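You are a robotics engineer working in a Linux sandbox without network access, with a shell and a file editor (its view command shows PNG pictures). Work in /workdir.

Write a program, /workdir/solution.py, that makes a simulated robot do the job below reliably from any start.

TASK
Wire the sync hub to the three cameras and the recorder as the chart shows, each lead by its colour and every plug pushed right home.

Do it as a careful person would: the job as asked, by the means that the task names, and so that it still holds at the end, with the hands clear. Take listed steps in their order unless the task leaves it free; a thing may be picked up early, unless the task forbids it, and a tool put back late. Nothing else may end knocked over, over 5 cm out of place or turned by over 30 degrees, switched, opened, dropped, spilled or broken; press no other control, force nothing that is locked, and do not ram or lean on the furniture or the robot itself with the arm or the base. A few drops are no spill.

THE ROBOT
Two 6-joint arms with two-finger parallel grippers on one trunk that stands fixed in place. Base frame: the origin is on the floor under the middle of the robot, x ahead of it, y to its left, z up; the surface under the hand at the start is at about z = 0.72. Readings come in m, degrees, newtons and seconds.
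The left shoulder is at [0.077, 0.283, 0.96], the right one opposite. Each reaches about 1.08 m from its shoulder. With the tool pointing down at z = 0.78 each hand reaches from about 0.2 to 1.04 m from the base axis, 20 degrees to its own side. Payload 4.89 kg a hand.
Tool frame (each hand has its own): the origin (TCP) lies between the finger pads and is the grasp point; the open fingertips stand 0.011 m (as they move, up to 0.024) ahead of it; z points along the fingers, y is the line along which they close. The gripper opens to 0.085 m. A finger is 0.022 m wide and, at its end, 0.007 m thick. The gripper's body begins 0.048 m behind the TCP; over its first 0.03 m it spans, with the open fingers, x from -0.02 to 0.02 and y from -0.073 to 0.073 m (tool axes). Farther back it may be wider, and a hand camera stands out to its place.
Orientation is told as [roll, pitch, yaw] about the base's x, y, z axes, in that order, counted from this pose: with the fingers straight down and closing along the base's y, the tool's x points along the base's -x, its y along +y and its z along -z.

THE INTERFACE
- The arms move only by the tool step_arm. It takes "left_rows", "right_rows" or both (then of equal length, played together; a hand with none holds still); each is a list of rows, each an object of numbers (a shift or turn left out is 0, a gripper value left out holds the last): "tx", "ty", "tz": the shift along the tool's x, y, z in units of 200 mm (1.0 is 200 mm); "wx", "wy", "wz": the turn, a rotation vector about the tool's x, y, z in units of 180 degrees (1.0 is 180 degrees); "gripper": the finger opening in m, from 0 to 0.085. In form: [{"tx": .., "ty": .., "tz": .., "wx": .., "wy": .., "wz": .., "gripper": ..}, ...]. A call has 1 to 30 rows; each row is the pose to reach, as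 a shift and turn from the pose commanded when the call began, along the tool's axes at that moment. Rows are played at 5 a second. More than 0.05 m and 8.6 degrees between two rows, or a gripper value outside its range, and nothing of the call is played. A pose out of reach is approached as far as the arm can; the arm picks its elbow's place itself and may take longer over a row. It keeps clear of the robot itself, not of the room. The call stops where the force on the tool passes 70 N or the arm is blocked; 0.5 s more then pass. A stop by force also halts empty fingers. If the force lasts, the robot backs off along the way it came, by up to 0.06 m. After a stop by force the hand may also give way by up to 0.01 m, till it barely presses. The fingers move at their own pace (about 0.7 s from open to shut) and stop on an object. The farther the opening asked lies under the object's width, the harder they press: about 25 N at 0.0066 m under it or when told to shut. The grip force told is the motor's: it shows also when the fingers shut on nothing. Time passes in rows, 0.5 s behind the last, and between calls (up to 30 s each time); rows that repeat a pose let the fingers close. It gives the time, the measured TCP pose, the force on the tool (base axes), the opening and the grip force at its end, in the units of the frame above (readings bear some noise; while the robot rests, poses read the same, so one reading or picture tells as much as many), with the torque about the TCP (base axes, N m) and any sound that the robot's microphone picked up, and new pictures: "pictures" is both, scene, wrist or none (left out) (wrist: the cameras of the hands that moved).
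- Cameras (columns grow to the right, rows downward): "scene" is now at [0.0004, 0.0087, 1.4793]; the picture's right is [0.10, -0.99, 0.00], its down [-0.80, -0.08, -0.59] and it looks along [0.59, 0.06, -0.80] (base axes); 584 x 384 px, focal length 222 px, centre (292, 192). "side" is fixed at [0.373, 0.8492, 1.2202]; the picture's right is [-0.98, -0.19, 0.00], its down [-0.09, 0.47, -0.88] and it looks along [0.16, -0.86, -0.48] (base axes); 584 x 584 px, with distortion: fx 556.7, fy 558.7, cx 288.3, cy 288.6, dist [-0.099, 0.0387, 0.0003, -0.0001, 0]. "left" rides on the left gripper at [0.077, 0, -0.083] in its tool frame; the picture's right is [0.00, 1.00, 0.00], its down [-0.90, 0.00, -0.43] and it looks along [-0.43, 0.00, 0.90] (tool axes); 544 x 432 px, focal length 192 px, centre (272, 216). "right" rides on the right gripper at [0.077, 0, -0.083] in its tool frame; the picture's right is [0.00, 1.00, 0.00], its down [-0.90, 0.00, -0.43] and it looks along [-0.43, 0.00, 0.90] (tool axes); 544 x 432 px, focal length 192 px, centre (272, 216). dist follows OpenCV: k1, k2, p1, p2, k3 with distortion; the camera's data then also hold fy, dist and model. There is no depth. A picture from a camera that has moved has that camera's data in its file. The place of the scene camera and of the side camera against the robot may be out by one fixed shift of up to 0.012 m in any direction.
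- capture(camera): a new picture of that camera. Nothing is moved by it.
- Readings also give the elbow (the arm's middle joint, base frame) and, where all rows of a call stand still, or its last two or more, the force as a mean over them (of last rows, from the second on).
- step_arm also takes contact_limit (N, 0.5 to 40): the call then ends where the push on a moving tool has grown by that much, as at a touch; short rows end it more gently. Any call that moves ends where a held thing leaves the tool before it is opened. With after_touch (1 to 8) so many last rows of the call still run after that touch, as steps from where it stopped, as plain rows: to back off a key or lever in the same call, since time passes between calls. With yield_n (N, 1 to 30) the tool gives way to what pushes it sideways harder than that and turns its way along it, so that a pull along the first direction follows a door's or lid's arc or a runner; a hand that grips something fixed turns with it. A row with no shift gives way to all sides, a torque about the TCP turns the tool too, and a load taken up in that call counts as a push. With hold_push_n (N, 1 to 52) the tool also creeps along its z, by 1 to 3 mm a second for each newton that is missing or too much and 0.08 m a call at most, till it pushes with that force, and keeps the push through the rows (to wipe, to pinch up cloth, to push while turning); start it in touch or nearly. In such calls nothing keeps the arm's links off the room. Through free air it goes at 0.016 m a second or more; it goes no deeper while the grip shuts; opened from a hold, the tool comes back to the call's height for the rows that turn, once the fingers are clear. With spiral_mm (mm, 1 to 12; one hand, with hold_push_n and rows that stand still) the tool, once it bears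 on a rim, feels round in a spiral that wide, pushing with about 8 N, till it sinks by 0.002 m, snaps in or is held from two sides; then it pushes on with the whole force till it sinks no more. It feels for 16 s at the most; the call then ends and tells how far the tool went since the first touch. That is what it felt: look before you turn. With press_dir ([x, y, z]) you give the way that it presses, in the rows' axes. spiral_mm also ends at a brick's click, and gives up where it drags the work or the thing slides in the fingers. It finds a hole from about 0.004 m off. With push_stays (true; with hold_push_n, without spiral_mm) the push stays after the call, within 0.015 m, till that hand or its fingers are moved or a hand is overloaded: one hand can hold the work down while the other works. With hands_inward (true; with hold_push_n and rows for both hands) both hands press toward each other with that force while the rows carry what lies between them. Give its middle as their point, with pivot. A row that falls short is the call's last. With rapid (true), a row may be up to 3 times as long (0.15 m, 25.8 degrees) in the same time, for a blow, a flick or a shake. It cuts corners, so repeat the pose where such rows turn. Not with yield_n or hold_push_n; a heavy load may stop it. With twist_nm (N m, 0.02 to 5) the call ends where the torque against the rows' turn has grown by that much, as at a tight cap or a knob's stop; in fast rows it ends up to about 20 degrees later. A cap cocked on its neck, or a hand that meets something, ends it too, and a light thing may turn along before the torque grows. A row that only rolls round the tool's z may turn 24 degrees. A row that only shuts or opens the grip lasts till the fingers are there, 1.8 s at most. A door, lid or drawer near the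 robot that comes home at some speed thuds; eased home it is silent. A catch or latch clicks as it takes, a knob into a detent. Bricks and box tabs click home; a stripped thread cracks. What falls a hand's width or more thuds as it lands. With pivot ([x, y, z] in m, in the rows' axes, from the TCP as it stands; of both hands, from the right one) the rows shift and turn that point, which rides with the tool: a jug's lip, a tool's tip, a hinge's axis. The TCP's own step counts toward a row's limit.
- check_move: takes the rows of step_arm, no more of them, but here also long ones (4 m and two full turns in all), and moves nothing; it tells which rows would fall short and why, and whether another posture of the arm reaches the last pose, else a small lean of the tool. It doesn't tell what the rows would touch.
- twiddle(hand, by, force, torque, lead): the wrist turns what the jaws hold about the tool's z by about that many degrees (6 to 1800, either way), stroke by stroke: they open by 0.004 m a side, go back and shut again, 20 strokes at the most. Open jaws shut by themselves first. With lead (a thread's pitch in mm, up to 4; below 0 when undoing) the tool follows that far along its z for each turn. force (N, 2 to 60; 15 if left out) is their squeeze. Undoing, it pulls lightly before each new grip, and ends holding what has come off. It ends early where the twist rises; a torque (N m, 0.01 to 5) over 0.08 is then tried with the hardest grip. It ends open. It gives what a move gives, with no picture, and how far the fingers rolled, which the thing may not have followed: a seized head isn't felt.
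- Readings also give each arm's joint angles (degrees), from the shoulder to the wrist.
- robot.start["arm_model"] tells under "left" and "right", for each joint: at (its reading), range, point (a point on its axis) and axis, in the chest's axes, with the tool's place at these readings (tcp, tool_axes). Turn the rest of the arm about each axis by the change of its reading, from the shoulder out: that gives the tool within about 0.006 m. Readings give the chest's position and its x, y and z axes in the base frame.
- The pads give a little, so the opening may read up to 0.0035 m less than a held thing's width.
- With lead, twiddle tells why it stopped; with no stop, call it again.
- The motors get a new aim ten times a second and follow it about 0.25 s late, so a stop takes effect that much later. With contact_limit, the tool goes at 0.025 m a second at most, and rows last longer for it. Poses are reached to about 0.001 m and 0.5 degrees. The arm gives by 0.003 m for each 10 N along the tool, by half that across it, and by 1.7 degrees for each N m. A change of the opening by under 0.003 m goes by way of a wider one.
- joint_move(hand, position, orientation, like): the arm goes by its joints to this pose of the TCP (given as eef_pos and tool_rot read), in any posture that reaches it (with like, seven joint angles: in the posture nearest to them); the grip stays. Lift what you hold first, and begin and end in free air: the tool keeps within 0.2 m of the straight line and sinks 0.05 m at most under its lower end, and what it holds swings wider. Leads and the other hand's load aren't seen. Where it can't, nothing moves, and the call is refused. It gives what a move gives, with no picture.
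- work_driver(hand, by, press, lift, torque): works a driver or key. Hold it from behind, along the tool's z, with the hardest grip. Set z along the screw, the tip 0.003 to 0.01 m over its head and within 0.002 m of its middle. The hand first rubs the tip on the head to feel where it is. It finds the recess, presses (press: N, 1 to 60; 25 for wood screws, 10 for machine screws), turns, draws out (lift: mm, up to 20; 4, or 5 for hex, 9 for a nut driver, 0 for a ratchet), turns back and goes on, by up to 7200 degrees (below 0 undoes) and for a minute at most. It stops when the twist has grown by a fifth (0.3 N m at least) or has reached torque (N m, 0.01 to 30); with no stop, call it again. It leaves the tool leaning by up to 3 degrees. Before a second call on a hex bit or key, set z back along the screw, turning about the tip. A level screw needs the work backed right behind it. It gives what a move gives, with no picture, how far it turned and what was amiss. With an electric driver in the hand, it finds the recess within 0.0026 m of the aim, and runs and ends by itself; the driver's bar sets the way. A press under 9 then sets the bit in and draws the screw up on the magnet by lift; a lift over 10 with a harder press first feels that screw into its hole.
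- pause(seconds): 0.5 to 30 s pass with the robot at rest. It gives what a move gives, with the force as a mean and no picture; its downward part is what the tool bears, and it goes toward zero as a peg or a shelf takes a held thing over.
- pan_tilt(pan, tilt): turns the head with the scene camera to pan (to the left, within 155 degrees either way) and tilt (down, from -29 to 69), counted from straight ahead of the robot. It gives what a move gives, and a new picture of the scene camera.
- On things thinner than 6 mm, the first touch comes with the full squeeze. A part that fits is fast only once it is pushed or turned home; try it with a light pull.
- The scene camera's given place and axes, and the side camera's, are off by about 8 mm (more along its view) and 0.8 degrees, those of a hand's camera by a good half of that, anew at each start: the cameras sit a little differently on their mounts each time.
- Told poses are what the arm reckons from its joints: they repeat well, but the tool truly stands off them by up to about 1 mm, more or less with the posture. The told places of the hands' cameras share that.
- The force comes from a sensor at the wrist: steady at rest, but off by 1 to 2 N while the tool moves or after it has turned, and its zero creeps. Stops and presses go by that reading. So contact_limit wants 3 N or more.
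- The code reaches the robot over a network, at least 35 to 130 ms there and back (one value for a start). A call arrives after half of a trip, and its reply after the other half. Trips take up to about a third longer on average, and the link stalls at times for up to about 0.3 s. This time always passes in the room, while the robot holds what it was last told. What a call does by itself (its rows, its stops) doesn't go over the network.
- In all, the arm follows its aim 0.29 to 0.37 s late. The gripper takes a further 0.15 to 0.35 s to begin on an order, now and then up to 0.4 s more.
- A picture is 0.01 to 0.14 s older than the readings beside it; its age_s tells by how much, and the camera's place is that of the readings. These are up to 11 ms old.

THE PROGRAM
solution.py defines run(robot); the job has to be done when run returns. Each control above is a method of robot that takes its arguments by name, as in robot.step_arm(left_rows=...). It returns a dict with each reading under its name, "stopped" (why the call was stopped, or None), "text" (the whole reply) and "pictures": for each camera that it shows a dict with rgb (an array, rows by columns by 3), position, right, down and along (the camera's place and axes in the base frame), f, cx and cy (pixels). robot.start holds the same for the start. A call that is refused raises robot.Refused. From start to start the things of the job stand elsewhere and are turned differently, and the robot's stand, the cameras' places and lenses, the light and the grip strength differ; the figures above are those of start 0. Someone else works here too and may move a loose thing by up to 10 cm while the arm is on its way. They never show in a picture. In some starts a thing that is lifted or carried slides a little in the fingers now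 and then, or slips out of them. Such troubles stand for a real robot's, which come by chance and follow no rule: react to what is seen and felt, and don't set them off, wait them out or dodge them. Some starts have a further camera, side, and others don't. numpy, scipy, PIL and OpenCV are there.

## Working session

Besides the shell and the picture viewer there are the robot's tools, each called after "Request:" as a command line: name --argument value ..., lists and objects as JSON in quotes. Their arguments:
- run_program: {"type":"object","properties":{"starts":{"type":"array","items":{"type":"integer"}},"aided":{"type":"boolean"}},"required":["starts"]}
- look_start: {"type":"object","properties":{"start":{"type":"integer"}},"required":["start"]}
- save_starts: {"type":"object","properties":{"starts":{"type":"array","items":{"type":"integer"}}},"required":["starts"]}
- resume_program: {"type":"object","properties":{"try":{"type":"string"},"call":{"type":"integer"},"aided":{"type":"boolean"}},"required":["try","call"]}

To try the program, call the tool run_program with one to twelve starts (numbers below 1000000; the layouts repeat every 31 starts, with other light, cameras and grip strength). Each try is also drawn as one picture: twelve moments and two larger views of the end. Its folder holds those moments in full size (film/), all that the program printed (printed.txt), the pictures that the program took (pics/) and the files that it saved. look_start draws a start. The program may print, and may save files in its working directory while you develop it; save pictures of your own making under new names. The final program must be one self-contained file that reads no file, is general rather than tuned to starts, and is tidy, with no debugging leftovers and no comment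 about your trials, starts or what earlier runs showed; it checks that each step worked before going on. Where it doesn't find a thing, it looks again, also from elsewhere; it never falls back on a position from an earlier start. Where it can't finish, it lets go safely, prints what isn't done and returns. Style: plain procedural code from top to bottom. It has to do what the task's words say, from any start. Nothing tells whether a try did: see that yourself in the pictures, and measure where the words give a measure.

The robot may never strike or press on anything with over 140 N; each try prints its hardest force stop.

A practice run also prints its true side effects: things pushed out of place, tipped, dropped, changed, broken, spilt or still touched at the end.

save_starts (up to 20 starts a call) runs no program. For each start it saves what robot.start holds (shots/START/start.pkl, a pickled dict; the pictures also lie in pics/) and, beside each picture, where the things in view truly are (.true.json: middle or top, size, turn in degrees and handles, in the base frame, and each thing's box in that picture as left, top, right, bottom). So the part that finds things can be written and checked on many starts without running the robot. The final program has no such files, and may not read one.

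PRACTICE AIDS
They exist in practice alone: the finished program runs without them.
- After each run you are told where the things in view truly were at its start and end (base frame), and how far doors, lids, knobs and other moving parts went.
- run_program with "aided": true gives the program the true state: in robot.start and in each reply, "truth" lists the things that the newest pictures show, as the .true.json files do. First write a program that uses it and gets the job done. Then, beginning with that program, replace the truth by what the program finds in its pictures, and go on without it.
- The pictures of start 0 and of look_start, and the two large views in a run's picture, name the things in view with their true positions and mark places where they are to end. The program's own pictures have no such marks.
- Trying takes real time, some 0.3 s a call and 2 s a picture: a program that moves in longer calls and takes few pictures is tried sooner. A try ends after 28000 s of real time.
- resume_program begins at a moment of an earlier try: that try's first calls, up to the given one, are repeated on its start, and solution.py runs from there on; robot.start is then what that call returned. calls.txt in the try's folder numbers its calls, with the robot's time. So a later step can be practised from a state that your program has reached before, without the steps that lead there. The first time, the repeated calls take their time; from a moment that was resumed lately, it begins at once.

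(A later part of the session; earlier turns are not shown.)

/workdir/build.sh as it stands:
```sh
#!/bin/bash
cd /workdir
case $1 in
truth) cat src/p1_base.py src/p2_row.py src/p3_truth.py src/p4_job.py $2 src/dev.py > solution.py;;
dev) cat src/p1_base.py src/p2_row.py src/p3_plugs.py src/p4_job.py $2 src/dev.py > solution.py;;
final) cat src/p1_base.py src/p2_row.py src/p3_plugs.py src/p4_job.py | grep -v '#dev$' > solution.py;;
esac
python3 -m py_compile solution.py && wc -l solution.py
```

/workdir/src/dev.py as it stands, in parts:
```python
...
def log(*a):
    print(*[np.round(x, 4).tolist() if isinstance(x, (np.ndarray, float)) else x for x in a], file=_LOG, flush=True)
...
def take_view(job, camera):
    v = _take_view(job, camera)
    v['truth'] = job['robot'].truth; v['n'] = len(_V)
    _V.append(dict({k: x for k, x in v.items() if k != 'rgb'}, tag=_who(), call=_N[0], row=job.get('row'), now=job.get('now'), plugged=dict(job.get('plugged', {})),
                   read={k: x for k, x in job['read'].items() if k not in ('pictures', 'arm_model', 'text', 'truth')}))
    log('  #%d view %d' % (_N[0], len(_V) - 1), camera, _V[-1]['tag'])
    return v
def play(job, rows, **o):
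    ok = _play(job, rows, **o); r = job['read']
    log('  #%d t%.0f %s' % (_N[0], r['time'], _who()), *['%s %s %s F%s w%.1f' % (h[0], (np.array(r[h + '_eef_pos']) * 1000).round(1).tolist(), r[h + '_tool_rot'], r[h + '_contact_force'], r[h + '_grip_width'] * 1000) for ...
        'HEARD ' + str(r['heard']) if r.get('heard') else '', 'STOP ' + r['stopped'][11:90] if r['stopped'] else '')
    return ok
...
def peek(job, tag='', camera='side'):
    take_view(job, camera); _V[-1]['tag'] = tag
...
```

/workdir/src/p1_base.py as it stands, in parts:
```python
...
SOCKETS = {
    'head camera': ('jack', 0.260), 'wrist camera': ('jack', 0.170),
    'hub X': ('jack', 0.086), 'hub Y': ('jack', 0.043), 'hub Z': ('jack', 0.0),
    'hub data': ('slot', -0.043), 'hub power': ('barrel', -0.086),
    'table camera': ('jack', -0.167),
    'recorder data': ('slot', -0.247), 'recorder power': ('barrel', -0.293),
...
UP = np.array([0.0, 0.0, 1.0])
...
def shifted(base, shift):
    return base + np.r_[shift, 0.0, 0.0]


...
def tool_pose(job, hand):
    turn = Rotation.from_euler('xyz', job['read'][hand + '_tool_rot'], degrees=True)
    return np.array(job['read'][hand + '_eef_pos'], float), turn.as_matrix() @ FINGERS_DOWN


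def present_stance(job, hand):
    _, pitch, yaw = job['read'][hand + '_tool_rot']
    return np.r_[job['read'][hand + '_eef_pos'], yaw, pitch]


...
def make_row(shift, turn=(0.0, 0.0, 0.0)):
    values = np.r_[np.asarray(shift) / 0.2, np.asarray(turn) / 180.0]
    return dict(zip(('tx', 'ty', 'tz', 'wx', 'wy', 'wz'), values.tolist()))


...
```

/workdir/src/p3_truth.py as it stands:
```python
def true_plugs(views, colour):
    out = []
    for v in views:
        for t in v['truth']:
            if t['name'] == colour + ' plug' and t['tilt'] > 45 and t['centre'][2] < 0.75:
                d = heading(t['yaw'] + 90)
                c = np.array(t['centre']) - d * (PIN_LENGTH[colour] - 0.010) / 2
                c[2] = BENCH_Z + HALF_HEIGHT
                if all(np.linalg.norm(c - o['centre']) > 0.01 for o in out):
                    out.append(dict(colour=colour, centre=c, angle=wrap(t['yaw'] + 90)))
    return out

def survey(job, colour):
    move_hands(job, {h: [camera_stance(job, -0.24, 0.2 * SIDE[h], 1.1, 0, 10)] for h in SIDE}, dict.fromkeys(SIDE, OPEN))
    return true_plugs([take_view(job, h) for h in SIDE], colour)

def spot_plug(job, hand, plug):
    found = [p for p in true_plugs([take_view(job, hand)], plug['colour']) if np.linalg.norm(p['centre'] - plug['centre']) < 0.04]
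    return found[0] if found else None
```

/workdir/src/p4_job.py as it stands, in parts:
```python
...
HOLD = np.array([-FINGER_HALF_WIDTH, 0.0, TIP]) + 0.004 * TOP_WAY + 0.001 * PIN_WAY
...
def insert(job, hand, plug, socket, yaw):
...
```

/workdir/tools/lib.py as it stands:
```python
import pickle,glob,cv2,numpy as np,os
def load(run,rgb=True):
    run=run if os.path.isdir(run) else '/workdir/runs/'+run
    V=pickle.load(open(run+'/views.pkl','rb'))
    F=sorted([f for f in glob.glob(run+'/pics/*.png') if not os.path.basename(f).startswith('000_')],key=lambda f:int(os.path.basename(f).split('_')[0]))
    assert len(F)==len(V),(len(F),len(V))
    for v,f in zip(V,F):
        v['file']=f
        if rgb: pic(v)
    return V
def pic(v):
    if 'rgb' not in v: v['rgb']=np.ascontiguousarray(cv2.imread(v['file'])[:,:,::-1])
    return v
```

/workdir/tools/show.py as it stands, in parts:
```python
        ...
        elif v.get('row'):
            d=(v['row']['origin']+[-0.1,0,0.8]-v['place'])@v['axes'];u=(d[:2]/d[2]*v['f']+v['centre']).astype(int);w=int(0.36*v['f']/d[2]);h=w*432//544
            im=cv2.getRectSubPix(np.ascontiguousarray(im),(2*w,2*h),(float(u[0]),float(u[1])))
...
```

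```bash
cd /workdir && cat > tools/brief.py <<'E'
import sys,re,glob
for a in sys.argv[1:]:
  for run in sorted(glob.glob('/workdir/runs/'+a)):
    print('==',run.split('/')[-1]);line=''
    for l in open(run+'/log.txt'):
        l=l.rstrip()
        if l.startswith('  #'):
            n=l.split()[0]
            if 'HEARD' in l and 'snap' not in l: line+=' [%s %s %s]'%(n,l.split()[2],l.split('HEARD')[1].split('STOP')[0].strip())
            elif 'STOP' in l and 'insert' not in l and 'push' not in l: line+=' [%s stop %s]'%(n,l.split()[2].split('<')[0])
            m=re.search(r'view (\d+)',l)
            if m: last=m.group(1)
        elif l.startswith('  '):
            l=re.sub(r'(\.\d)\d+',r'\1',l) if 'RESULT' in l else l
            line+=' |'+re.sub(r'RESULT \w+ \w+ \w+ +','',l.strip()).replace('in hand: pin','h').replace(' y ',' ').replace(' top ',' ')
        elif l.startswith('->'): line+=' '+l.split('[')[0]+'v'+last+n
        elif not l.startswith('row'):
            if line: print(line)
            line=l.replace('0.','.').replace(', ',',')
    print(line)
E
python3 tools/brief.py 008_start{0,16,18,21,7}
```

```text
== 008_start0
white [([-.263,.236],95),([-.213,-.255],-84)] -> recorder data right 90.0 v11#18 |h -0.1 0.7 0.5 5.0 90 |h 1.8 0.4 0.9 179.0 1 |snap [-0.5, 0.0, 16.5]
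white [([-.307,-.101],139)] -> hub data left -90.0 v21#43 [#50 set_grip<grasp thud] |h 5.9 -0.2 1.9 156.0 91 |h 5.4 -0.5 1.7 -1.0 1 |snap [1.2, -0.2, 20.2]
black [([-.045,.336],81),([-.131,-.145],-117)] -> recorder power right 30.0 v30#66 |h 0.0 -0.5 0.5 153.0 90 |h 0.0 -0.6 1.6 120.0 0 |snap [-0.5, -0.0, 15.7]
black [([-.363,-.082],175)] -> hub power left 0.0 v40#90 |h 0.3 -0.3 -0.1 96.0 90 |h -0.0 -0.3 0.3 0.0 1 |snap [-1.0, -0.3, 15.4]
green [([-.25,.078],-97),([-.13,-.278],23)] -> wrist camera left -30.0 v49#112 [#118 stop grasp]
green [([-.249,.08],-92),([-.13,-.278],24)] -> wrist camera left -30.0 v54#124 [#131 stop grasp] [#134 stop survey]
green [([-.249,.08],-108),([-.13,-.283],41)] -> wrist camera left -30.0 v59#137 [#142 stop pinch_out] |pinch 0.02
green [([-.238,.086],-85),([-.13,-.283],38)] -> wrist camera left -30.0 v63#149 |pinch 0.02
green [([-.238,.086],-85),([-.13,-.283],35)] -> wrist camera left -30.0 v67#161 |pinch 0.0209
yellow [([-.048,.132],78),([-.135,-.353],-110)] -> table camera right 30.0 v71#172 |h -0.0 0.4 0.5 160.0 90 |h -0.6 -0.3 0.7 120.0 1 |snap [-0.6, 0.3, 15.3]
yellow [([-.293,-.006],-15)] -> hub X right 0.0 v81#196 |h 0.0 0.1 2.5 -105.0 98 |h 0.1 -1.5 2.7 90.0 171 |[5.0, -3.1, 30.7]
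yellow []
red [([-.28,.164],83),([-.281,-.326],-92)] -> head camera left -30.0 v93#224 |h 0.1 0.0 0.6 -7.0 90 |h 1.7 -0.8 0.6 59.0 1 |snap [-0.6, 0.6, 16.2]
red [([-.32,.105],-172)] -> hub Y left 0.0 v103#248 |h -0.1 0.1 0.4 104.0 90 |h -0.5 -0.8 0.7 179.0 0 |snap [-0.4, -0.1, 14.5]
cpu 2.881
== 008_start16
white [([-.161,.255],82),([-.23,-.235],-98)] -> recorder data right 90.0 v11#18 |h 0.1 0.4 0.5 -8.0 90 |h -1.5 0.2 -0.8 179.0 1 |snap [1.3, -1.1, 13.8]
white [([-.266,-.09],12)] -> hub data right -90.0 v21#43 |h 0.2 0.7 0.6 -78.0 90 |h -1.2 0.2 -0.5 0.0 179 |[3.6, 1.0, 23.1]
white [([.041,-.121],133)] -> hub data right -90.0 v30#67 [#71 stop pinch_out] |pinch 0.0241
white [([.041,-.121],137)] -> hub data right -90.0 v34#78 [#82 stop pinch_out] |pinch 0.0245
white [([.041,-.121],133)] -> hub data right -90.0 v38#89 [#93 stop pinch_out] |pinch 0.0241
black [([-.075,.292],94),([-.107,-.195],-89)] -> recorder power right 30.0 v42#100 |h -0.2 -0.5 0.6 -179.0 90 |h -0.2 -0.4 -1.0 121.0 0 |snap [-0.3, -0.1, 15.0]
black [([-.334,-.109],-175)] -> hub power right 0.0 v52#124 |h -0.0 0.1 0.4 180.0 91 |h -0.3 0.2 -0.4 0.0 1 |snap [0.2, 0.1, 14.8]
green [([-.287,.026],-180),([-.083,-.286],-105)] -> wrist camera right -30.0 v61#146 |h 0.0 -0.2 0.5 90.0 88 |h -0.3 0.0 0.1 60.0 1 |snap [0.5, 0.5, 14.4]
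green [([-.285,-.012],-88)] -> hub Z right 0.0 v71#170 [#176 stop grasp]
green [([-.289,-.012],-89)] -> hub Z right 0.0 v76#182 |pinch 0.0194
green [([-.289,-.012],-89)] -> hub Z right 0.0 v80#193 |pinch 0.0202
green [([-.289,-.011],-90)] -> hub Z right 0.0 v84#204 |pinch 0.0194
yellow [([-.226,.094],102),([-.107,-.377],-86)] -> table camera right 30.0 v88#215 |h 0.1 0.2 0.2 13.0 90 |h 0.3 0.0 -1.0 119.0 1 |snap [0.2, -0.2, 15.1]
yellow [([-.339,.056],160)] -> hub X right 0.0 v98#240 |h 0.1 0.3 2.5 70.0 90 |h -0.3 0.5 1.6 32.0 1 |snap [2.2, 0.5, 15.4]
red [([-.316,.1],83),([-.229,-.371],-77)] -> head camera right -30.0 v107#262 |h 0.0 0.3 0.5 -7.0 90 |h -0.2 0.2 -0.4 59.0 0 |snap [0.4, 0.6, 14.5]
red [([-.303,.073],-167)] -> hub Y right 0.0 v117#286 |h 0.9 0.0 0.4 -47.0 91 |h 1.0 0.2 0.1 -178.0 1 |snap [0.7, -0.0, 15.4]
cpu 3.1739
== 008_start18
white [([-.21,.339],97),([-.147,-.151],-83)] -> recorder data right 90.0 v11#18 |h -0.0 -0.0 -0.6 -173.0 90 |h 0.2 -0.8 0.6 180.0 3 |snap [0.2, 0.1, 15.4]
white [([-.338,-.018],-175)] -> hub data left -90.0 v21#42 |h 5.2 -0.1 1.9 -98.0 90 |h 4.7 -0.1 0.9 -1.0 0 |snap [2.1, 0.1, 19.7]
black [([-.12,.132],99),([-.035,-.352],-87)] -> recorder power right 30.0 v30#64 |h -0.0 0.7 -0.3 9.0 90 |h 1.5 -0.2 0.6 120.0 9 |snap [2.3, 1.4, 16.9]
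black [([-.324,-.117],-172)] -> hub power right 0.0 v40#89 |h 1.1 0.2 0.3 104.0 90 |h 1.4 -0.3 0.1 0.0 1 |snap [0.1, 0.2, 16.7]
green [([-.053,.171],88),([-.09,-.316],-86)] -> wrist camera left -30.0 v49#111 |pinch 0.0301
green [([-.118,.174],98),([-.09,-.316],-84)] -> wrist camera left -30.0 v53#123 |h 0.9 0.6 0.5 7.0 90 |h 1.2 0.7 -0.5 60.0 1 |snap [0.6, -0.2, 15.6]
green [([-.274,.008],-115)] -> hub Z left 0.0 v63#147 [#153 stop grasp]
green [([-.275,.009],-113)] -> hub Z left 0.0 v68#159 |pinch 0.0187
green [([-.269,.01],-109)] -> hub Z left 0.0 v72#170 |pinch 0.0203
yellow [([-.222,.157],56),([-.215,-.31],-80)] -> table camera right 30.0 v76#181 |h -0.0 -0.3 0.5 -170.0 90 |h 0.1 0.3 0.3 121.0 1 |snap [0.4, 0.1, 15.5]
yellow [([-.336,.018],154)] -> hub X right 0.0 v86#205 |h 0.5 0.4 0.4 64.0 90 |h 0.7 -0.4 -0.4 89.0 0 |[0.7, 1.4, 18.3]
yellow []
red [([-.34,.25],97),([-.263,-.237],-81)] -> head camera left -30.0 v98#231 |h 0.0 0.4 0.4 7.0 90 |h 0.3 0.4 -0.6 60.0 1 |snap [-0.1, 0.0, 15.5]
red [([-.288,.045],-158)] -> hub Y left 0.0 v108#255 |h 0.1 -0.6 0.3 -71.0 90 |h 0.4 -0.1 -0.4 -179.0 1 |snap [0.0, -0.0, 15.0]
cpu 3.0058
== 008_start21
white [([-.154,.294],85),([-.2,-.197],-95)] -> recorder data right 90.0 v11#18 |h 1.4 -0.6 0.5 175.0 90 [#27 lay_out<work_on thud]
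white [([-.154,.296],83),([-.247,-.188],-113)] -> recorder data right 90.0 v21#40 |h 0.2 -0.5 0.4 157.0 90 |h 0.5 -0.6 1.0 180.0 1 |snap [0.0, -0.1, 15.0]
white [([-.295,-.024],-31)] -> hub data right -90.0 v31#64 |h -2.2 -0.1 4.5 -122.0 85 |h -2.4 0.3 3.1 1.0 175 |[2.0, -4.9, 19.3]
white []
black [([-.088,.344],83),([-.146,-.146],-97)] -> recorder power right 30.0 v43#92 |h -0.0 -0.1 -0.3 174.0 90 |h -0.4 -1.1 -0.6 120.0 4 |snap [-0.4, 0.0, 13.8]
black [([-.332,-.108],160)] -> hub power right 0.0 v53#116 |h -0.7 -0.0 0.7 97.0 91 |h -0.0 -0.5 0.1 1.0 1 |snap [-0.7, 0.1, 13.8]
green [([-.043,.35],86),([-.056,-.144],-92)] -> wrist camera left -30.0 v62#138 |pinch 0.03
green [([-.117,.351],94),([-.056,-.139],-90)] -> wrist camera left -30.0 v66#150 |h -0.1 0.0 0.6 3.0 90 |h 0.3 0.1 1.1 60.0 1 |snap [0.5, -0.6, 14.6]
green [([-.333,-.021],27)] -> hub Z left 0.0 v76#174 |h -0.0 0.1 3.5 -62.0 101 |h 1.4 -0.2 3.9 90.0 169 |[5.0, -3.4, 31.4]
green []
yellow [([-.153,.192],73),([-.156,-.295],-89)] -> table camera right 30.0 v88#202 |h 0.0 0.6 0.5 -17.0 90 |h 0.7 -0.1 0.5 120.0 5 |snap [0.7, 0.4, 16.0]
yellow [([-.356,.044],163)] -> hub X left 0.0 v98#227 |h 0.2 0.2 0.4 148.0 91 |h 1.0 -0.5 0.8 0.0 1 |snap [0.6, -0.5, 15.7]
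red [([-.313,.26],86),([-.287,-.227],-74)] -> head camera left -30.0 v107#249 |h 0.0 -0.5 0.6 -4.0 90 |h -0.3 0.1 0.2 60.0 0 |snap [0.5, -0.7, 15.1]
red [([-.297,.061],-161)] -> hub Y left 0.0 v117#273 |h 0.0 0.1 0.6 -68.0 90 |h 0.4 0.3 0.5 -179.0 1 |snap [0.4, -0.3, 15.6]
cpu 3.3018
== 008_start7
white [([-.179,.305],86),([-.214,-.188],-94)] -> recorder data right 90.0 v11#18 |h -0.8 -0.4 0.6 -4.0 90 |h -0.1 -0.2 0.2 180.0 0 |snap [0.1, 0.1, 15.0]
white [([-.301,-.083],150)] -> hub data right -90.0 v21#43 |h 5.8 0.2 2.6 -126.0 90 |h 6.6 0.2 2.3 -1.0 0 |snap [2.1, 0.4, 21.4]
black [([-.14,.322],101),([-.204,-.157],-111)] -> recorder power right 30.0 v30#65 |h 0.0 0.1 0.5 11.0 90 |h 0.4 -0.0 0.8 120.0 1 |snap [-0.6, 0.0, 15.9]
black []
green [([-.081,.24],94),([-.045,-.253],-86)] -> wrist camera right -30.0 v43#94 |pinch 0.03
green [([-.117,.241],94),([-.046,-.247],-85)] -> wrist camera right -30.0 v47#106 |h -0.0 -0.0 0.5 4.0 90 |h 1.2 0.2 -0.0 60.0 1 |snap [-0.7, 0.6, 15.7]
green [([-.31,.011],-163)] -> hub Z right 0.0 v57#130 |h -0.0 -0.2 0.5 119.0 90 |h -0.5 -0.1 0.1 179.0 1 |snap [-0.8, 0.1, 14.9]
yellow [([-.168,.158],54),([-.177,-.27],-49)] -> table camera right 30.0 v66#152 |h 0.1 -0.2 0.4 -35.0 90 |h 0.8 -0.2 -0.2 119.0 0 |snap [-0.6, -0.2, 16.7]
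yellow [([-.32,-.015],165)] -> hub X right 0.0 v76#177 |h 0.3 0.2 0.6 163.0 91 |h 0.5 -0.4 0.5 0.0 1 |snap [0.1, 1.0, 15.4]
red [([-.294,.154],98),([-.225,-.335],-82)] -> head camera right -30.0 v85#199 |h -0.2 0.8 0.5 8.0 90 |h 0.8 0.1 -0.7 59.0 0 |snap [-0.6, 0.7, 15.6]
red [([-.298,.061],-161)] -> hub Y right 0.0 v95#223 |h 0.0 -0.1 0.6 -113.0 90 |h 0.1 0.1 0.2 180.0 0 |snap [-0.7, 0.2, 15.9]
cpu 2.8282
```

```bash
cd /workdir && sed -i 's/\[-0.1,0,0.8\]/[-0.17,0,0.85]/; s/w=int(0.36/w=int(0.44/' tools/show.py && python3 tools/show.py 008_start18 5 0.6 side && python3 - <<'E'
import cv2
im=cv2.imread('/workdir/v/a.png');print(im.shape);cv2.imwrite('/workdir/v/a.png',im[:259*8])
E
```

```text
(2072, 1630, 3)
```

View /workdir/v/a.png

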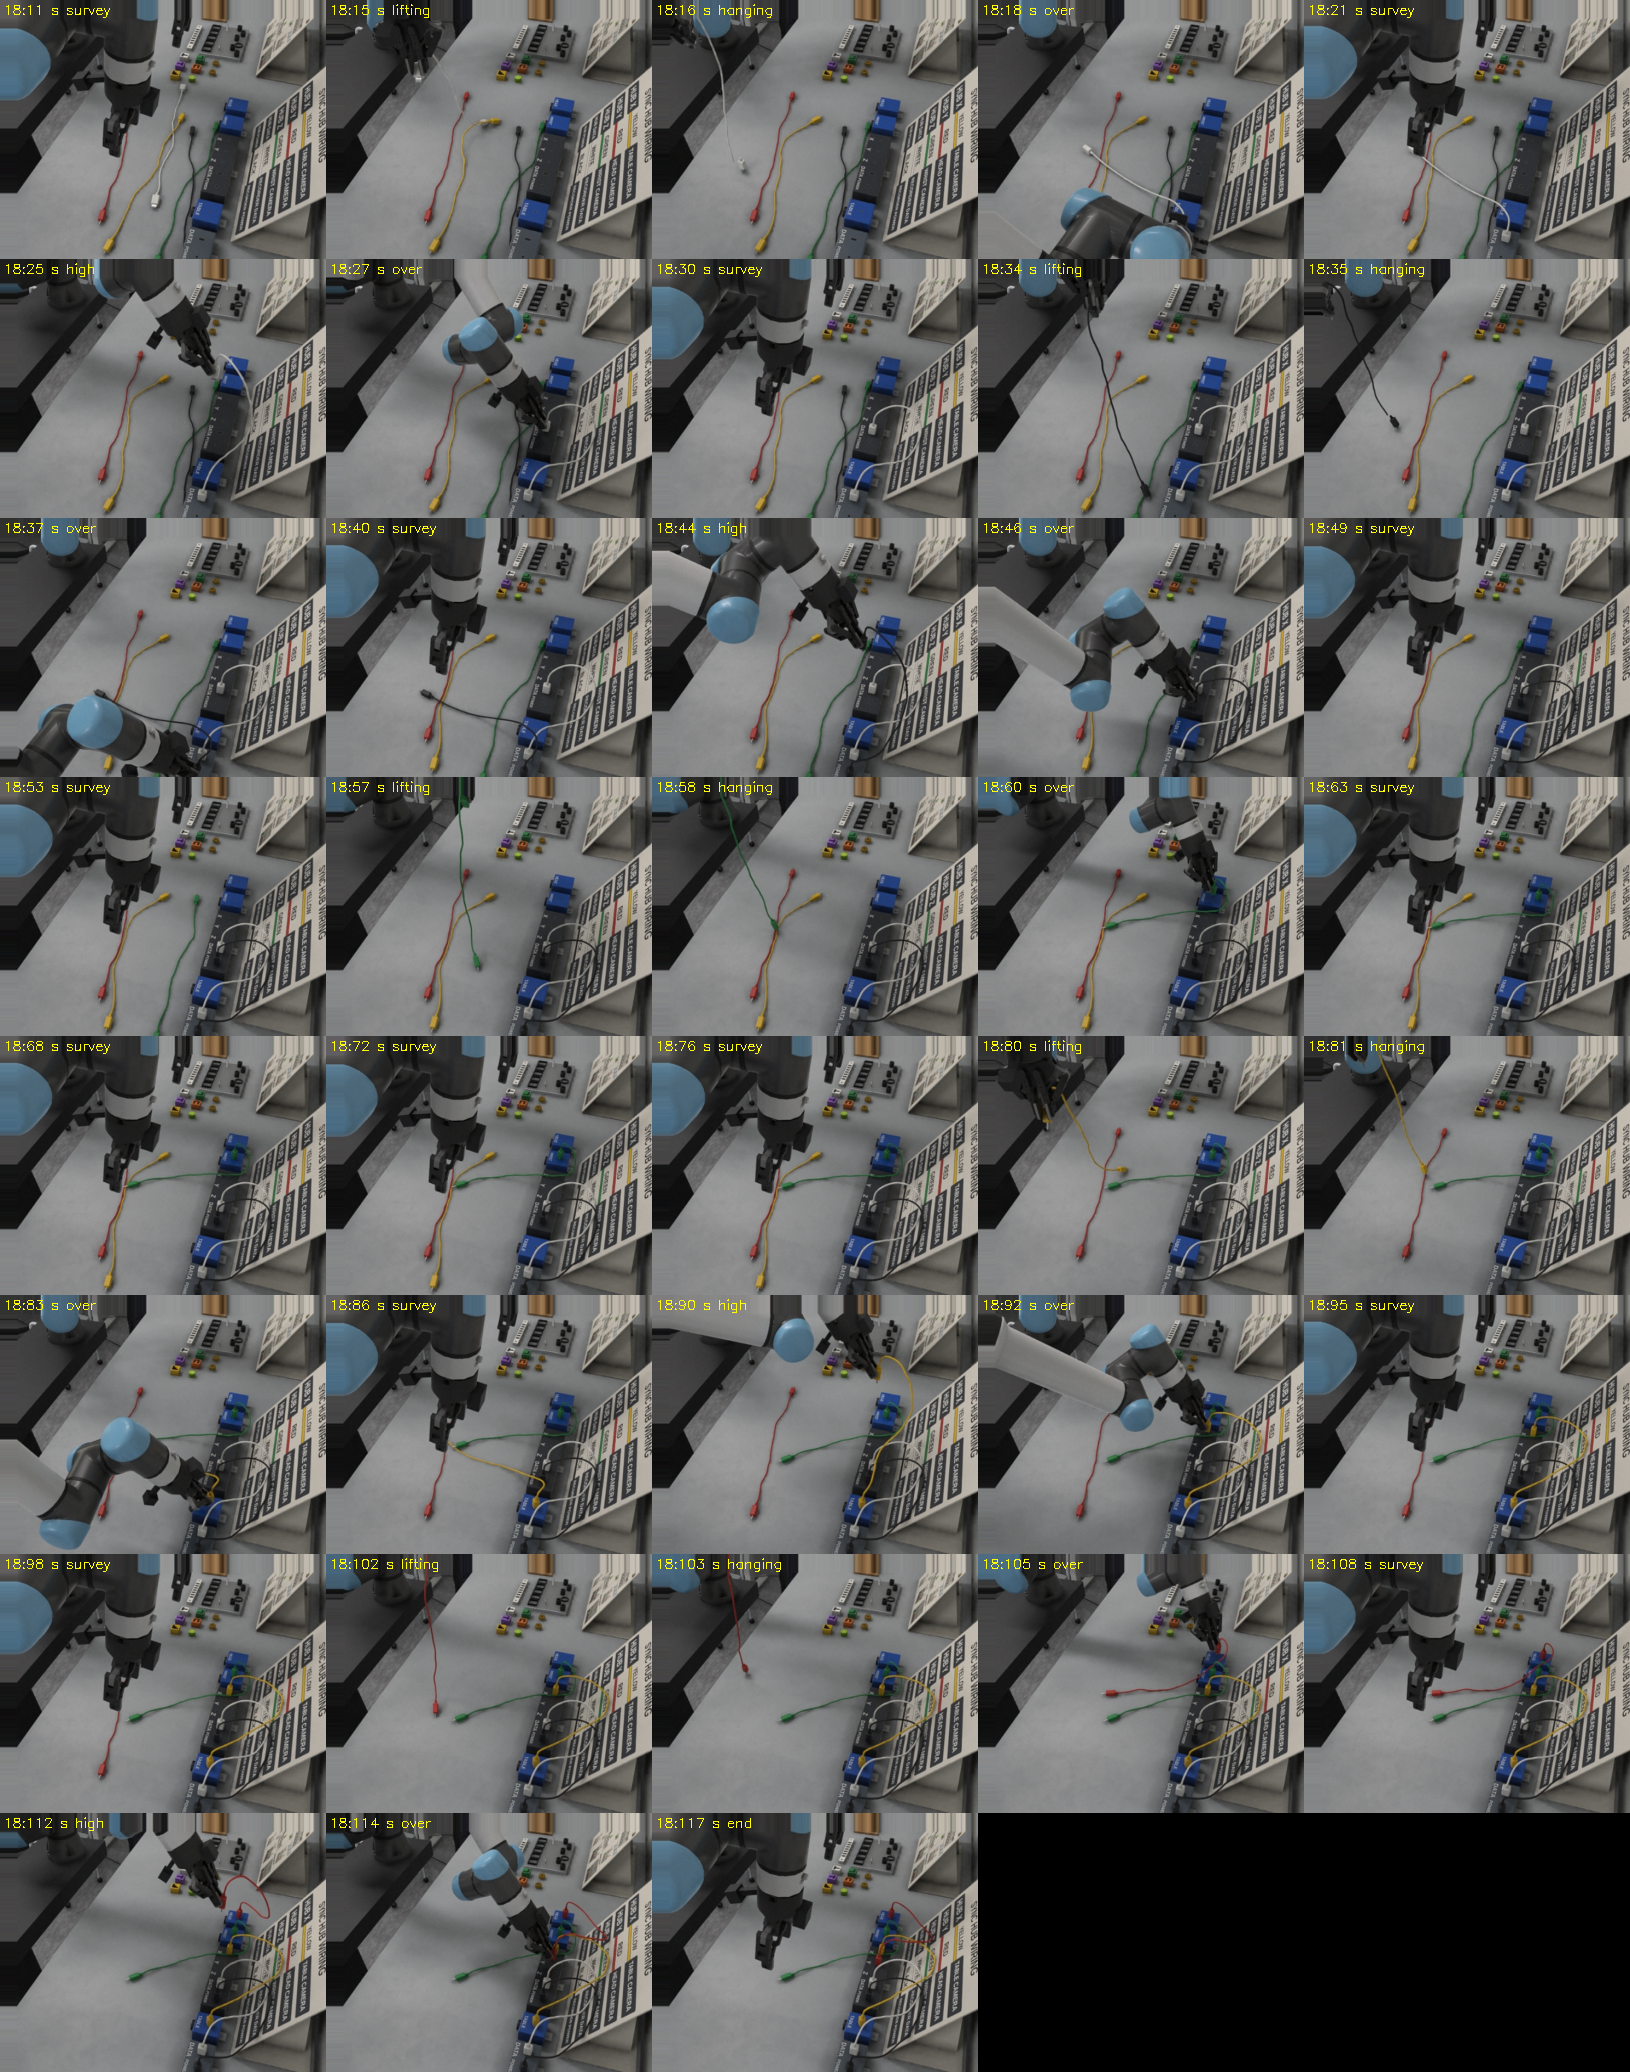

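```bash
cd /workdir
cat > tools/seat.py <<'E'
import sys;sys.path.insert(0,'/workdir/tools')
from lib import *
exec(open('/workdir/src/p1_base.py').read())
for a in sys.argv[1:]:
 for run in sorted(glob.glob('/workdir/runs/'+a)):
  V=load(run,False);H={}
  for i,v in enumerate(V):
    for t in v['truth'] or []:
        if 'plug' in t['name'] and v.get('row') and i>8:
            q=np.array(t['centre'])-v['row']['origin']
            for s,(k,l) in SOCKETS.items():
                if np.hypot(q[0],q[1]-l)<0.005 and q[2]<0.786:
                    e=(round(q[2]*1000)-770,t['tilt'])
                    if s not in H or H[s][-1][1]!=e: H.setdefault(s,[]).append((v['call'],e))
  print(run[-12:],' ; '.join(s+' '+' '.join('#%d:%d/%d'%(c,*e) for c,e in h) for s,h in H.items()))
E
python3 tools/seat.py '00[78]*'; grep -B6 -A6 'RESULT yellow table' runs/008_start7/log.txt | cut -c1-200;  grep -B3 -A3 'RESULT yellow hub' runs/008_start18/log.txt | cut -c1-200
```

```text
/007_start12 recorder data #35:8/0 #212:8/1 ; recorder power #97:7/2 ; hub power #119:7/1 ; wrist camera #141:5/1 #170:5/0 ; hub Z #170:5/1 #255:5/0 ; hub X #212:9/1 #260:9/0 ; head camera #238:5/1 #260:5/0 ; hub Y #260:10/2
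/007_start16 recorder data #35:8/2 #50:8/1 ; hub data #57:8/1 #72:9/13 #74:10/7 #79:10/6 #82:10/7 #103:10/6 #108:10/7 #199:10/6 #223:10/7 ; recorder power #79:8/3 #99:8/2 ; hub power #108:7/2 #171:7/3 #199:7/2 ; wrist camera #130:5/1 #219:5/0 ; hub X #206:5/1 #228:5/0 ; table camera #228:5/1 ; head camera #250:5/1 ; hub Y #272:5/1
/007_start21 recorder data #35:8/0 ; recorder power #109:8/3 #147:8/2 ; hub power #131:7/0 #147:8/6 #151:9/4 #172:9/3 #174:8/9 #178:9/5 #180:9/4 #199:9/3 #201:9/9 #205:9/5 #207:9/4 ; hub X #235:5/1 #257:5/0 ; table camera #257:5/1 ; head camera #279:5/1 ; hub Y #301:5/0
s/007_start5 recorder data #35:8/2 #50:8/1 #144:8/2 ; hub data #57:8/1 #94:8/3 #104:8/2 #144:8/1 #154:8/2 #196:8/1 #242:8/2 #247:8/3 #250:8/2 ; recorder power #79:8/4 #144:8/3 ; hub power #101:8/2 ; wrist camera #130:5/1 #159:5/0 ; hub Z #159:5/1 ; hub X #181:5/1 #242:5/0 ; table camera #203:5/1 ; head camera #225:5/1 ; hub Y #247:5/1
s/008_start0 recorder data #41:8/1 ; hub data #64:8/0 ; recorder power #88:8/2 ; hub power #110:7/1 ; table camera #194:6/1 ; head camera #246:5/1 ; hub Y #268:5/1
/008_start16 recorder data #41:8/2 #58:8/1 ; recorder power #122:8/3 ; hub power #144:7/1 ; wrist camera #168:5/1 #260:5/0 ; table camera #238:5/1 #306:5/0 ; hub X #260:7/1 ; head camera #284:5/1 ; hub Y #306:5/0
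/008_start18 recorder data #40:8/1 #50:8/0 ; hub data #62:8/0 ; recorder power #87:8/3 ; hub power #109:7/2 ; wrist camera #145:5/1 #225:5/0 ; table camera #203:5/1 #225:5/0 ; hub X #225:8/1 ; head camera #253:5/1 ; hub Y #275:5/1
/008_start21 recorder data #62:8/1 #79:8/0 #114:8/1 #196:8/0 #225:8/1 #293:8/0 ; recorder power #114:7/0 ; hub power #136:7/2 #247:8/2 ; hub Z #160:4/90 ; wrist camera #172:5/1 #186:5/0 ; table camera #225:5/1 #286:5/0 ; hub X #247:5/1 #286:5/0 ; head camera #271:5/0 ; hub Y #293:5/1
  #167 t266 insert<work_on r [850.5, -477.3, 813.1] [0.2, -35.0, 29.7] F[-7.7, -0.4, 2.2] w15.2  
  #168 view 72 right held<insert
  in hand: pin 0.8 y -0.2 top -0.2 119.0 0
  #169 view 73 side peek<insert
  #170 t269 insert<work_on r [851.3, -475.4, 801.0] [-0.2, -34.9, 30.0] F[0.6, 0.4, -0.7] w15.2  STOP row 7 (right hand): the force on the tool changed by as much as was asked; the 
  #171 t273 insert<work_on r [849.4, -477.3, 791.9] [0.1, -38.4, 30.7] F[0.2, 0.3, 3.4] w15.2 HEARD snap STOP row 3 (right hand): it sank and bears again, or is held from two sides; the com
  RESULT yellow table camera   snap [-0.6332, -0.2221, 16.7454]
  #172 t274 set_grip<insert r [850.0, -477.7, 791.4] [0.6, -38.1, 30.4] F[0.1, -0.1, 0.0] w27.9  
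  #173 t276 insert<work_on r [720.5, -517.3, 871.1] [-0.5, -38.1, 30.5] F[0.2, 0.4, 0.2] w27.9  
  #174 t279 survey<work_on l [688.4, -100.9, 1005.4] [0.2, 9.7, 0.1] F[-0.4, 0.0, 0.4] w85.1 r [688.1, -500.7, 1005.4] [0.0, 10.0, 0.2] F[1.8, -0.9, 0.5] w85.1  
  #175 view 74 left survey<work_on
  #176 view 75 right survey<work_on
  #177 view 76 side peek<work_on
  #219 view 92 side peek<insert
  #220 t334 insert<work_on r [747.8, 85.8, 803.0] [0.3, -35.0, -0.4] F[0.3, 0.2, -1.0] w15.1  STOP row 7 (right hand): the force on the tool changed by as much as was asked; the 
  #221 t344 insert<work_on r [746.2, 87.3, 793.8] [-2.6, -38.9, 3.1] F[-2.4, -0.2, 1.3] w14.8  STOP row 3 (right hand): it sank and bears again, or is held from two sides; the com
  RESULT yellow hub X    [0.7252, 1.4726, 18.3748]
  #222 t346 set_grip<insert r [746.2, 87.0, 792.9] [-2.6, -38.9, 3.0] F[0.3, 0.1, -0.2] w28.1  
  #223 t348 insert<work_on r [606.7, 82.3, 873.3] [0.1, -39.2, 3.0] F[-0.1, 0.1, -1.0] w28.1  
  #224 t351 survey<work_on l [587.3, 199.4, 1004.9] [0.0, 10.0, 0.1] F[-1.8, -0.4, 0.4] w85.1 r [588.1, -199.9, 1005.8] [0.1, 10.2, 0.2] F[-0.3, -1.0, -0.4] w85.1  Traceback (most recent call last):
  File "/workdir/tools/seat.py", line 6, in <module>
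    V=load(run,False);H={}
  File "/workdir/tools/lib.py", line 6, in load
    assert len(F)==len(V),(len(F),len(V))
           ^^^^^^^^^^^^^^
AssertionError: (6, 5)
```

```bash
cd /workdir && for s in 0 7 16 18; do grep -B6 'RESULT' runs/008_start$s/log.txt | grep -v 'view\|^--\|in hand' | sed -E 's/insert<work_on //; s/STOP.*//; s/RESULT (\w+ \w+ \w+).*/\1/; s/\[[-0-9.]+, [-0-9.]+, ([0-9.]+)\] \[/\1 [/; s/ w[0-9.]+//; s/#[0-9]+//; s/, /,/g; s/HEARD//' | paste - - - - | tr -s ' \t' ' ' | cut -d' ' -f6,7,9,11-30; echo; done
```

```text
F[-3.6,-1.4,-2.2] t49 798.9 F[1.4,0.4,-1.8] t57 r 792.8 [0.1,-37.2,89.7] F[0.3,-0.6,0.3] snap white recorder data
F[0.7,-0.5,0.5] t86 805.5 F[-0.1,0.2,0.3] t90 l 795.9 [0.1,-37.1,0.6] F[-0.8,-0.6,0.8] snap white hub data
F[0.9,0.3,-5.2] t122 798.0 F[0.5,0.6,-1.8] t132 r 791.7 [-0.8,-37.3,28.2] F[0.3,0.2,1.3] snap black recorder power
F[0.2,0.2,-0.2] t159 800.6 F[-0.1,0.2,-0.7] t163 l 791.3 [0.0,-37.1,0.4] F[-0.6,-0.2,0.7] snap black hub power
F[1.8,1.0,-4.2] t284 800.7 F[0.9,0.1,-0.4] t288 r 791.7 [-0.7,-37.0,31.2] F[0.4,-0.3,1.9] snap yellow table camera
F[6.4,2.0,2.9] t323 815.7 F[1.8,1.1,4.9] t334 r 805.6 [-1.8,-37.3,-0.6] F[-0.5,-0.7,4.3] yellow hub X
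F[-0.5,-1.8,0.7] t369 801.2 F[0.8,0.7,-2.9] t379 l 792.0 [-0.1,-37.6,-32.5] F[-0.3,0.4,1.1] snap red head camera
F[0.5,0.6,-1.1] t406 800.5 F[0.6,0.0,0.7] t410 l 790.4 [-0.5,-37.5,0.0] F[0.8,0.1,2.5] snap red hub Y

F[-8.5,-0.6,2.2] t49 797.5 F[1.4,1.0,-1.1] t58 r 791.2 [0.3,-36.1,89.4] F[-0.7,0.8,2.3] snap white recorder data
F[-4.2,0.8,-0.7] t84 807.5 F[0.0,0.3,0.7] t90 r 798.0 [0.2,-37.0,0.1] F[0.1,0.3,3.7] snap white hub data
F[-6.7,0.3,1.0] t127 802.0 F[0.4,0.3,0.2] t131 r 792.1 [-0.3,-36.9,31.0] F[-3.4,0.4,4.3] snap black recorder power
F[-4.9,0.4,0.6] t184 799.8 F[0.4,0.6,-3.2] t194 r 791.3 [-0.6,-38.0,-30.0] F[-0.6,-0.8,1.0] snap green wrist camera
F[-2.0,1.6,-3.2] t221 799.2 F[0.9,-0.2,-1.9] t230 r 791.1 [-0.1,-36.1,0.7] F[0.4,-0.1,2.3] snap green hub Z
F[-7.7,-0.4,2.2] t269 801.0 F[0.6,0.4,-0.7] t273 r 791.9 [0.1,-38.4,30.7] F[0.2,0.3,3.4] snap yellow table camera
F[-3.4,1.0,-1.8] t300 799.8 F[0.5,0.9,-2.4] t309 r 791.4 [-1.8,-37.0,0.3] F[-0.5,0.0,0.7] snap yellow hub X
F[-5.1,0.6,0.3] t340 803.2 F[-0.1,-0.4,-0.4] t344 r 790.8 [0.1,-37.9,-30.5] F[1.1,-0.8,1.9] snap red head camera
F[-2.2,1.3,-2.7] t372 799.9 F[0.6,0.4,-2.9] t376 r 791.6 [-0.3,-37.5,-0.3] F[-0.5,0.7,2.2] snap red hub Y

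F[9.9,-2.0,2.5] t50 797.9 F[0.6,0.6,-1.9] t54 r 789.5 [-0.1,-37.8,89.8] F[-0.6,2.2,2.7] snap white recorder data
F[5.3,0.8,2.9] t93 804.9 F[1.0,1.6,2.4] t96 r 798.7 [-0.1,-36.9,-89.3] F[0.4,0.1,4.0] white hub data
F[-0.4,1.8,0.6] t177 796.7 F[0.2,-0.9,-1.8] t185 r 790.8 [-2.2,-37.8,31.8] F[0.5,-2.0,2.6] snap black recorder power
F[1.3,1.6,0.4] t213 797.2 F[1.1,0.6,-1.0] t221 r 790.7 [-0.3,-37.1,-0.2] F[-0.8,0.1,2.2] snap black hub power
F[0.7,0.9,-0.9] t253 802.1 F[0.3,0.9,-0.1] t257 r 790.9 [-0.4,-36.3,-30.0] F[-0.5,0.3,2.4] snap green wrist camera
F[5.3,0.4,1.7] t357 803.8 F[-0.3,-0.3,-0.5] t362 r 791.4 [-0.1,-36.9,29.9] F[0.7,0.2,3.9] snap yellow table camera
F[2.8,0.7,0.0] t389 804.6 F[0.7,0.6,0.9] t395 r 791.4 [-0.7,-36.3,0.1] F[0.4,1.1,1.5] snap yellow hub X
F[4.2,0.5,0.4] t426 801.9 F[2.0,1.0,-0.8] t431 r 790.5 [-0.5,-36.6,-30.6] F[0.6,-2.2,2.0] snap red head camera
F[1.6,1.1,0.8] t458 805.1 F[0.4,-0.3,0.7] t462 r 790.6 [0.1,-37.2,-0.1] F[-1.3,-0.4,3.4] snap red hub Y

F[0.1,1.2,1.3] t45 797.2 F[1.2,0.6,-2.6] t53 r 790.9 [0.3,-38.1,90.2] F[-0.5,-0.5,0.8] snap white recorder data
F[3.4,1.0,-0.3] t80 805.9 F[0.1,0.3,0.6] t86 l 796.2 [0.3,-36.3,0.1] F[0.3,-0.1,1.0] snap white hub data
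F[-1.2,-0.7,-0.1] t123 802.4 F[0.5,0.2,1.2] t129 r 792.8 [0.0,-37.5,30.0] F[-0.2,0.1,1.7] snap black recorder power
F[0.4,1.4,-0.7] t157 799.7 F[1.0,0.2,-1.7] t165 r 792.5 [-0.2,-37.3,0.9] F[-0.5,-0.7,1.2] snap black hub power
F[0.8,0.7,0.6] t218 805.0 F[0.4,-0.5,0.4] t222 l 791.5 [0.1,-36.6,-30.5] F[0.0,-1.4,1.5] snap green wrist camera
F[0.9,2.4,0.3] t302 801.3 F[0.9,0.1,-3.5] t306 r 791.8 [-0.2,-37.2,30.0] F[-0.4,0.3,1.1] snap yellow table camera
F[-0.3,0.8,-0.3] t334 803.0 F[0.3,0.2,-1.0] t344 r 793.8 [-2.6,-38.9,3.1] F[-2.4,-0.2,1.3] yellow hub X
F[0.8,0.5,0.3] t378 800.9 F[0.5,-0.4,-1.8] t382 l 791.2 [0.0,-38.0,-30.9] F[-0.1,0.5,1.1] snap red head camera
F[4.3,1.5,-0.8] t410 800.1 F[1.0,-0.5,-3.1] t420 l 791.4 [0.0,-37.5,-2.0] F[0.9,-0.6,1.3] snap red hub Y
```

```bash
cd /workdir && cat > src/x.py <<'E'
def run(robot):
    import pickle
    V = pickle.load(open('/workdir/runs/008_start7/views.pkl','rb'))
    job = {'robot': robot, 'read': robot.start, 'heard': '', 'mounts': {}, 'plugged': {}, 'failed': [], 'row': V[-1]['row']}
    hand='right'; plug={'colour':'yellow','hold':HOLD}
    def tr():
        v=take_view(job,hand)
        log([ (t['centre'],t['tilt'],t['foot_top_z']) for t in v['truth'] if t['name']=='yellow plug' and t['centre'][2]>0.76])
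    tr(); peek(job)
    s=present_stance(job,hand)
    for d in (1,2,3,4,5,6,7,8,9):
        g=shifted(s,-0.001*d*UP)
        play(job,{hand:[make_row(tool_pose(job,hand)[1].T@(-0.001*UP))]*4})
        tr()
    for d in range(14):
        play(job,{hand:[make_row(tool_pose(job,hand)[1].T@(0.001*UP))]*4})
        tr()
E
./build.sh truth src/x.py
```

```text
621 solution.py
```

Request:
resume_program --try "008_start7" --call 171 --aided true

```text
start 7: the program ran to its end; ended at 310 s after 48 calls; force stops 0; side effects: sync yellow a is still touched; picture: runs/009_start7/film.png
truly, at the start (base frame, m): red sync lead middle [0.607, -0.391, 0.723]; red plug middle [0.573, -0.144, 0.727], turned 8.0 degrees; red plug middle [0.642, -0.637, 0.727], turned -172.0 degrees; white sync lead middle [0.67, -0.243, 0.723]; white plug middle [0.688, 0.004, 0.727], turned -4.0 degrees; white plug middle [0.653, -0.488, 0.728], turned 176.0 degrees; yellow sync lead middle [0.729, -0.362, 0.724]; yellow plug middle [0.707, -0.117, 0.727], turned 3.0 degrees; yellow plug middle [0.738, -0.609, 0.727], turned -178.0 degrees; black sync lead middle [0.722, -0.219, 0.723]; black plug middle [0.727, 0.022, 0.727], turned 11.0 degrees; black plug middle [0.654, -0.453, 0.736], turned 158.0 degrees; green sync lead middle [0.805, -0.307, 0.723]; green plug middle [0.786, -0.058, 0.727], turned 4.0 degrees; green plug middle [0.822, -0.555, 0.727], turned -176.0 degrees; yellow pattern block middle [0.611, 0.097, 0.732], turned -86.0 degrees
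truly, at the end (base frame, m): red sync lead middle [0.601, -0.391, 0.723]; red plug middle [0.573, -0.144, 0.727], turned 8.0 degrees; red plug middle [0.642, -0.637, 0.727], turned -172.0 degrees; white sync lead middle [0.927, -0.424, 0.808]; white plug middle [0.867, -0.547, 0.778], turned 179.0 degrees; white plug middle [0.867, -0.343, 0.778], turned 0.0 degrees; yellow sync lead middle [0.767, -0.387, 0.758]; yellow plug middle [0.866, -0.468, 0.78], turned 120.0 degrees; yellow plug middle [0.545, -0.315, 0.727], turned 76.0 degrees; black sync lead middle [0.805, -0.477, 0.765]; black plug middle [0.866, -0.593, 0.778], turned 121.0 degrees; black plug middle [0.609, -0.384, 0.729], turned 44.0 degrees; green sync lead middle [0.938, -0.231, 0.822]; green plug middle [0.867, -0.13, 0.775], turned 59.0 degrees; green plug middle [0.867, -0.3, 0.775], turned 180.0 degrees; wiring chart middle [1.038, -0.296, 0.853], turned -90.0 degrees
```

```bash
cd /workdir; grep -v view runs/009_start7/log.txt | tail -n +2 | paste - - | cut -c1-170; head -2 runs/009_start7/log.txt; python3 tools/show.py 009_start7 2 1.5 0 1
```

```text
  #3 t274  r [849.2, -477.3, 791.9] [0.1, -38.4, 30.7] F[0.6, 0.1, 2.9] w15.2  	[([0.866, -0.468, 0.776], 3, [0.749, 0.804])]
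  #5 t276  r [849.2, -477.4, 791.9] [0.2, -38.4, 30.7] F[-2.6, 0.7, 5.4] w15.2  	[([0.866, -0.468, 0.776], 3, [0.749, 0.804])]
  #7 t278  r [849.1, -477.3, 791.9] [0.1, -38.6, 30.7] F[-0.3, 0.2, 6.6] w15.2  	[([0.866, -0.468, 0.776], 3, [0.749, 0.804])]
  #9 t279  r [849.2, -477.4, 791.9] [0.2, -38.5, 30.7] F[-2.9, 0.8, 8.6] w15.2  	[([0.866, -0.468, 0.776], 3, [0.749, 0.804])]
  #11 t281  r [849.1, -477.5, 791.8] [0.2, -38.6, 30.8] F[-3.6, 0.9, 10.6] w15.2  	[([0.866, -0.468, 0.776], 3, [0.749, 0.804])]
  #13 t282  r [849.1, -477.5, 791.8] [0.2, -38.7, 30.8] F[-4.2, 0.7, 12.4] w15.2  	[([0.866, -0.468, 0.776], 3, [0.749, 0.804])]
  #15 t284  r [849.1, -477.5, 791.8] [0.2, -38.8, 30.8] F[-4.5, 1.1, 13.6] w15.2  	[([0.866, -0.468, 0.776], 3, [0.749, 0.804])]
  #17 t286  r [849.0, -477.6, 791.7] [0.1, -38.9, 30.9] F[-4.7, 1.0, 15.6] w15.2  	[([0.866, -0.468, 0.776], 3, [0.749, 0.804])]
  #19 t287  r [849.0, -477.6, 791.7] [0.1, -39.0, 30.9] F[-5.4, 1.5, 17.4] w15.2  	[([0.866, -0.468, 0.776], 3, [0.749, 0.804])]
  #21 t289  r [849.0, -477.6, 791.7] [0.1, -39.0, 30.9] F[-5.6, 1.3, 17.3] w15.2  	[([0.866, -0.468, 0.776], 3, [0.749, 0.804])]
  #23 t290  r [849.1, -477.6, 791.7] [0.2, -38.9, 30.8] F[-4.2, 1.4, 13.9] w15.2  	[([0.866, -0.468, 0.776], 3, [0.749, 0.804])]
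  #25 t292  r [849.1, -477.5, 791.7] [0.2, -38.8, 30.8] F[-4.2, 1.0, 12.6] w15.2  	[([0.866, -0.468, 0.776], 3, [0.749, 0.804])]
  #27 t294  r [849.1, -477.5, 791.7] [0.2, -38.7, 30.8] F[-4.0, 1.2, 12.3] w15.2  	[([0.866, -0.468, 0.776], 3, [0.749, 0.804])]
  #29 t295  r [849.2, -477.5, 791.8] [0.2, -38.6, 30.7] F[-3.1, 0.7, 8.3] w15.2  	[([0.866, -0.468, 0.776], 3, [0.749, 0.804])]
  #31 t297  r [849.2, -477.4, 791.8] [0.1, -38.6, 30.7] F[-0.5, 0.6, 6.1] w15.2  	[([0.866, -0.468, 0.776], 3, [0.749, 0.804])]
  #33 t298  r [849.2, -477.4, 791.8] [0.1, -38.6, 30.7] F[-0.4, 0.2, 6.2] w15.2  	[([0.866, -0.468, 0.776], 3, [0.749, 0.804])]
  #35 t300  r [849.2, -477.4, 791.8] [0.1, -38.5, 30.7] F[0.4, 0.0, 4.4] w15.2  	[([0.866, -0.468, 0.776], 3, [0.749, 0.804])]
  #37 t302  r [849.2, -477.3, 791.9] [0.1, -38.4, 30.7] F[0.7, -0.3, 2.7] w15.2  	[([0.866, -0.468, 0.776], 3, [0.749, 0.804])]
  #39 t303  r [849.3, -477.3, 791.9] [0.1, -38.3, 30.7] F[0.6, -0.2, 0.1] w15.2  	[([0.866, -0.468, 0.776], 3, [0.749, 0.804])]
  #41 t305  r [849.7, -477.3, 793.3] [0.1, -38.2, 30.7] F[0.1, 0.1, -0.6] w15.2  	[([0.866, -0.468, 0.778], 3, [0.75, 0.805])]
  #43 t306  r [849.7, -477.3, 793.6] [0.1, -38.1, 30.6] F[0.0, 0.3, -2.4] w15.2  	[([0.866, -0.468, 0.778], 3, [0.751, 0.805])]
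  #45 t308  r [849.6, -477.2, 795.2] [0.1, -38.1, 30.7] F[-0.3, -0.3, -1.9] w15.2  	[([0.866, -0.468, 0.78], 3, [0.752, 0.807])]
  #47 t310  r [849.6, -477.2, 795.2] [0.1, -38.1, 30.7] F[-0.7, -0.4, -3.5] w15.2  	[([0.866, -0.468, 0.78], 2, [0.752, 0.807])]
cpu 0.3095	
  #1 view 0 right tr
[([0.866, -0.468, 0.776], 3, [0.749, 0.804])]
```

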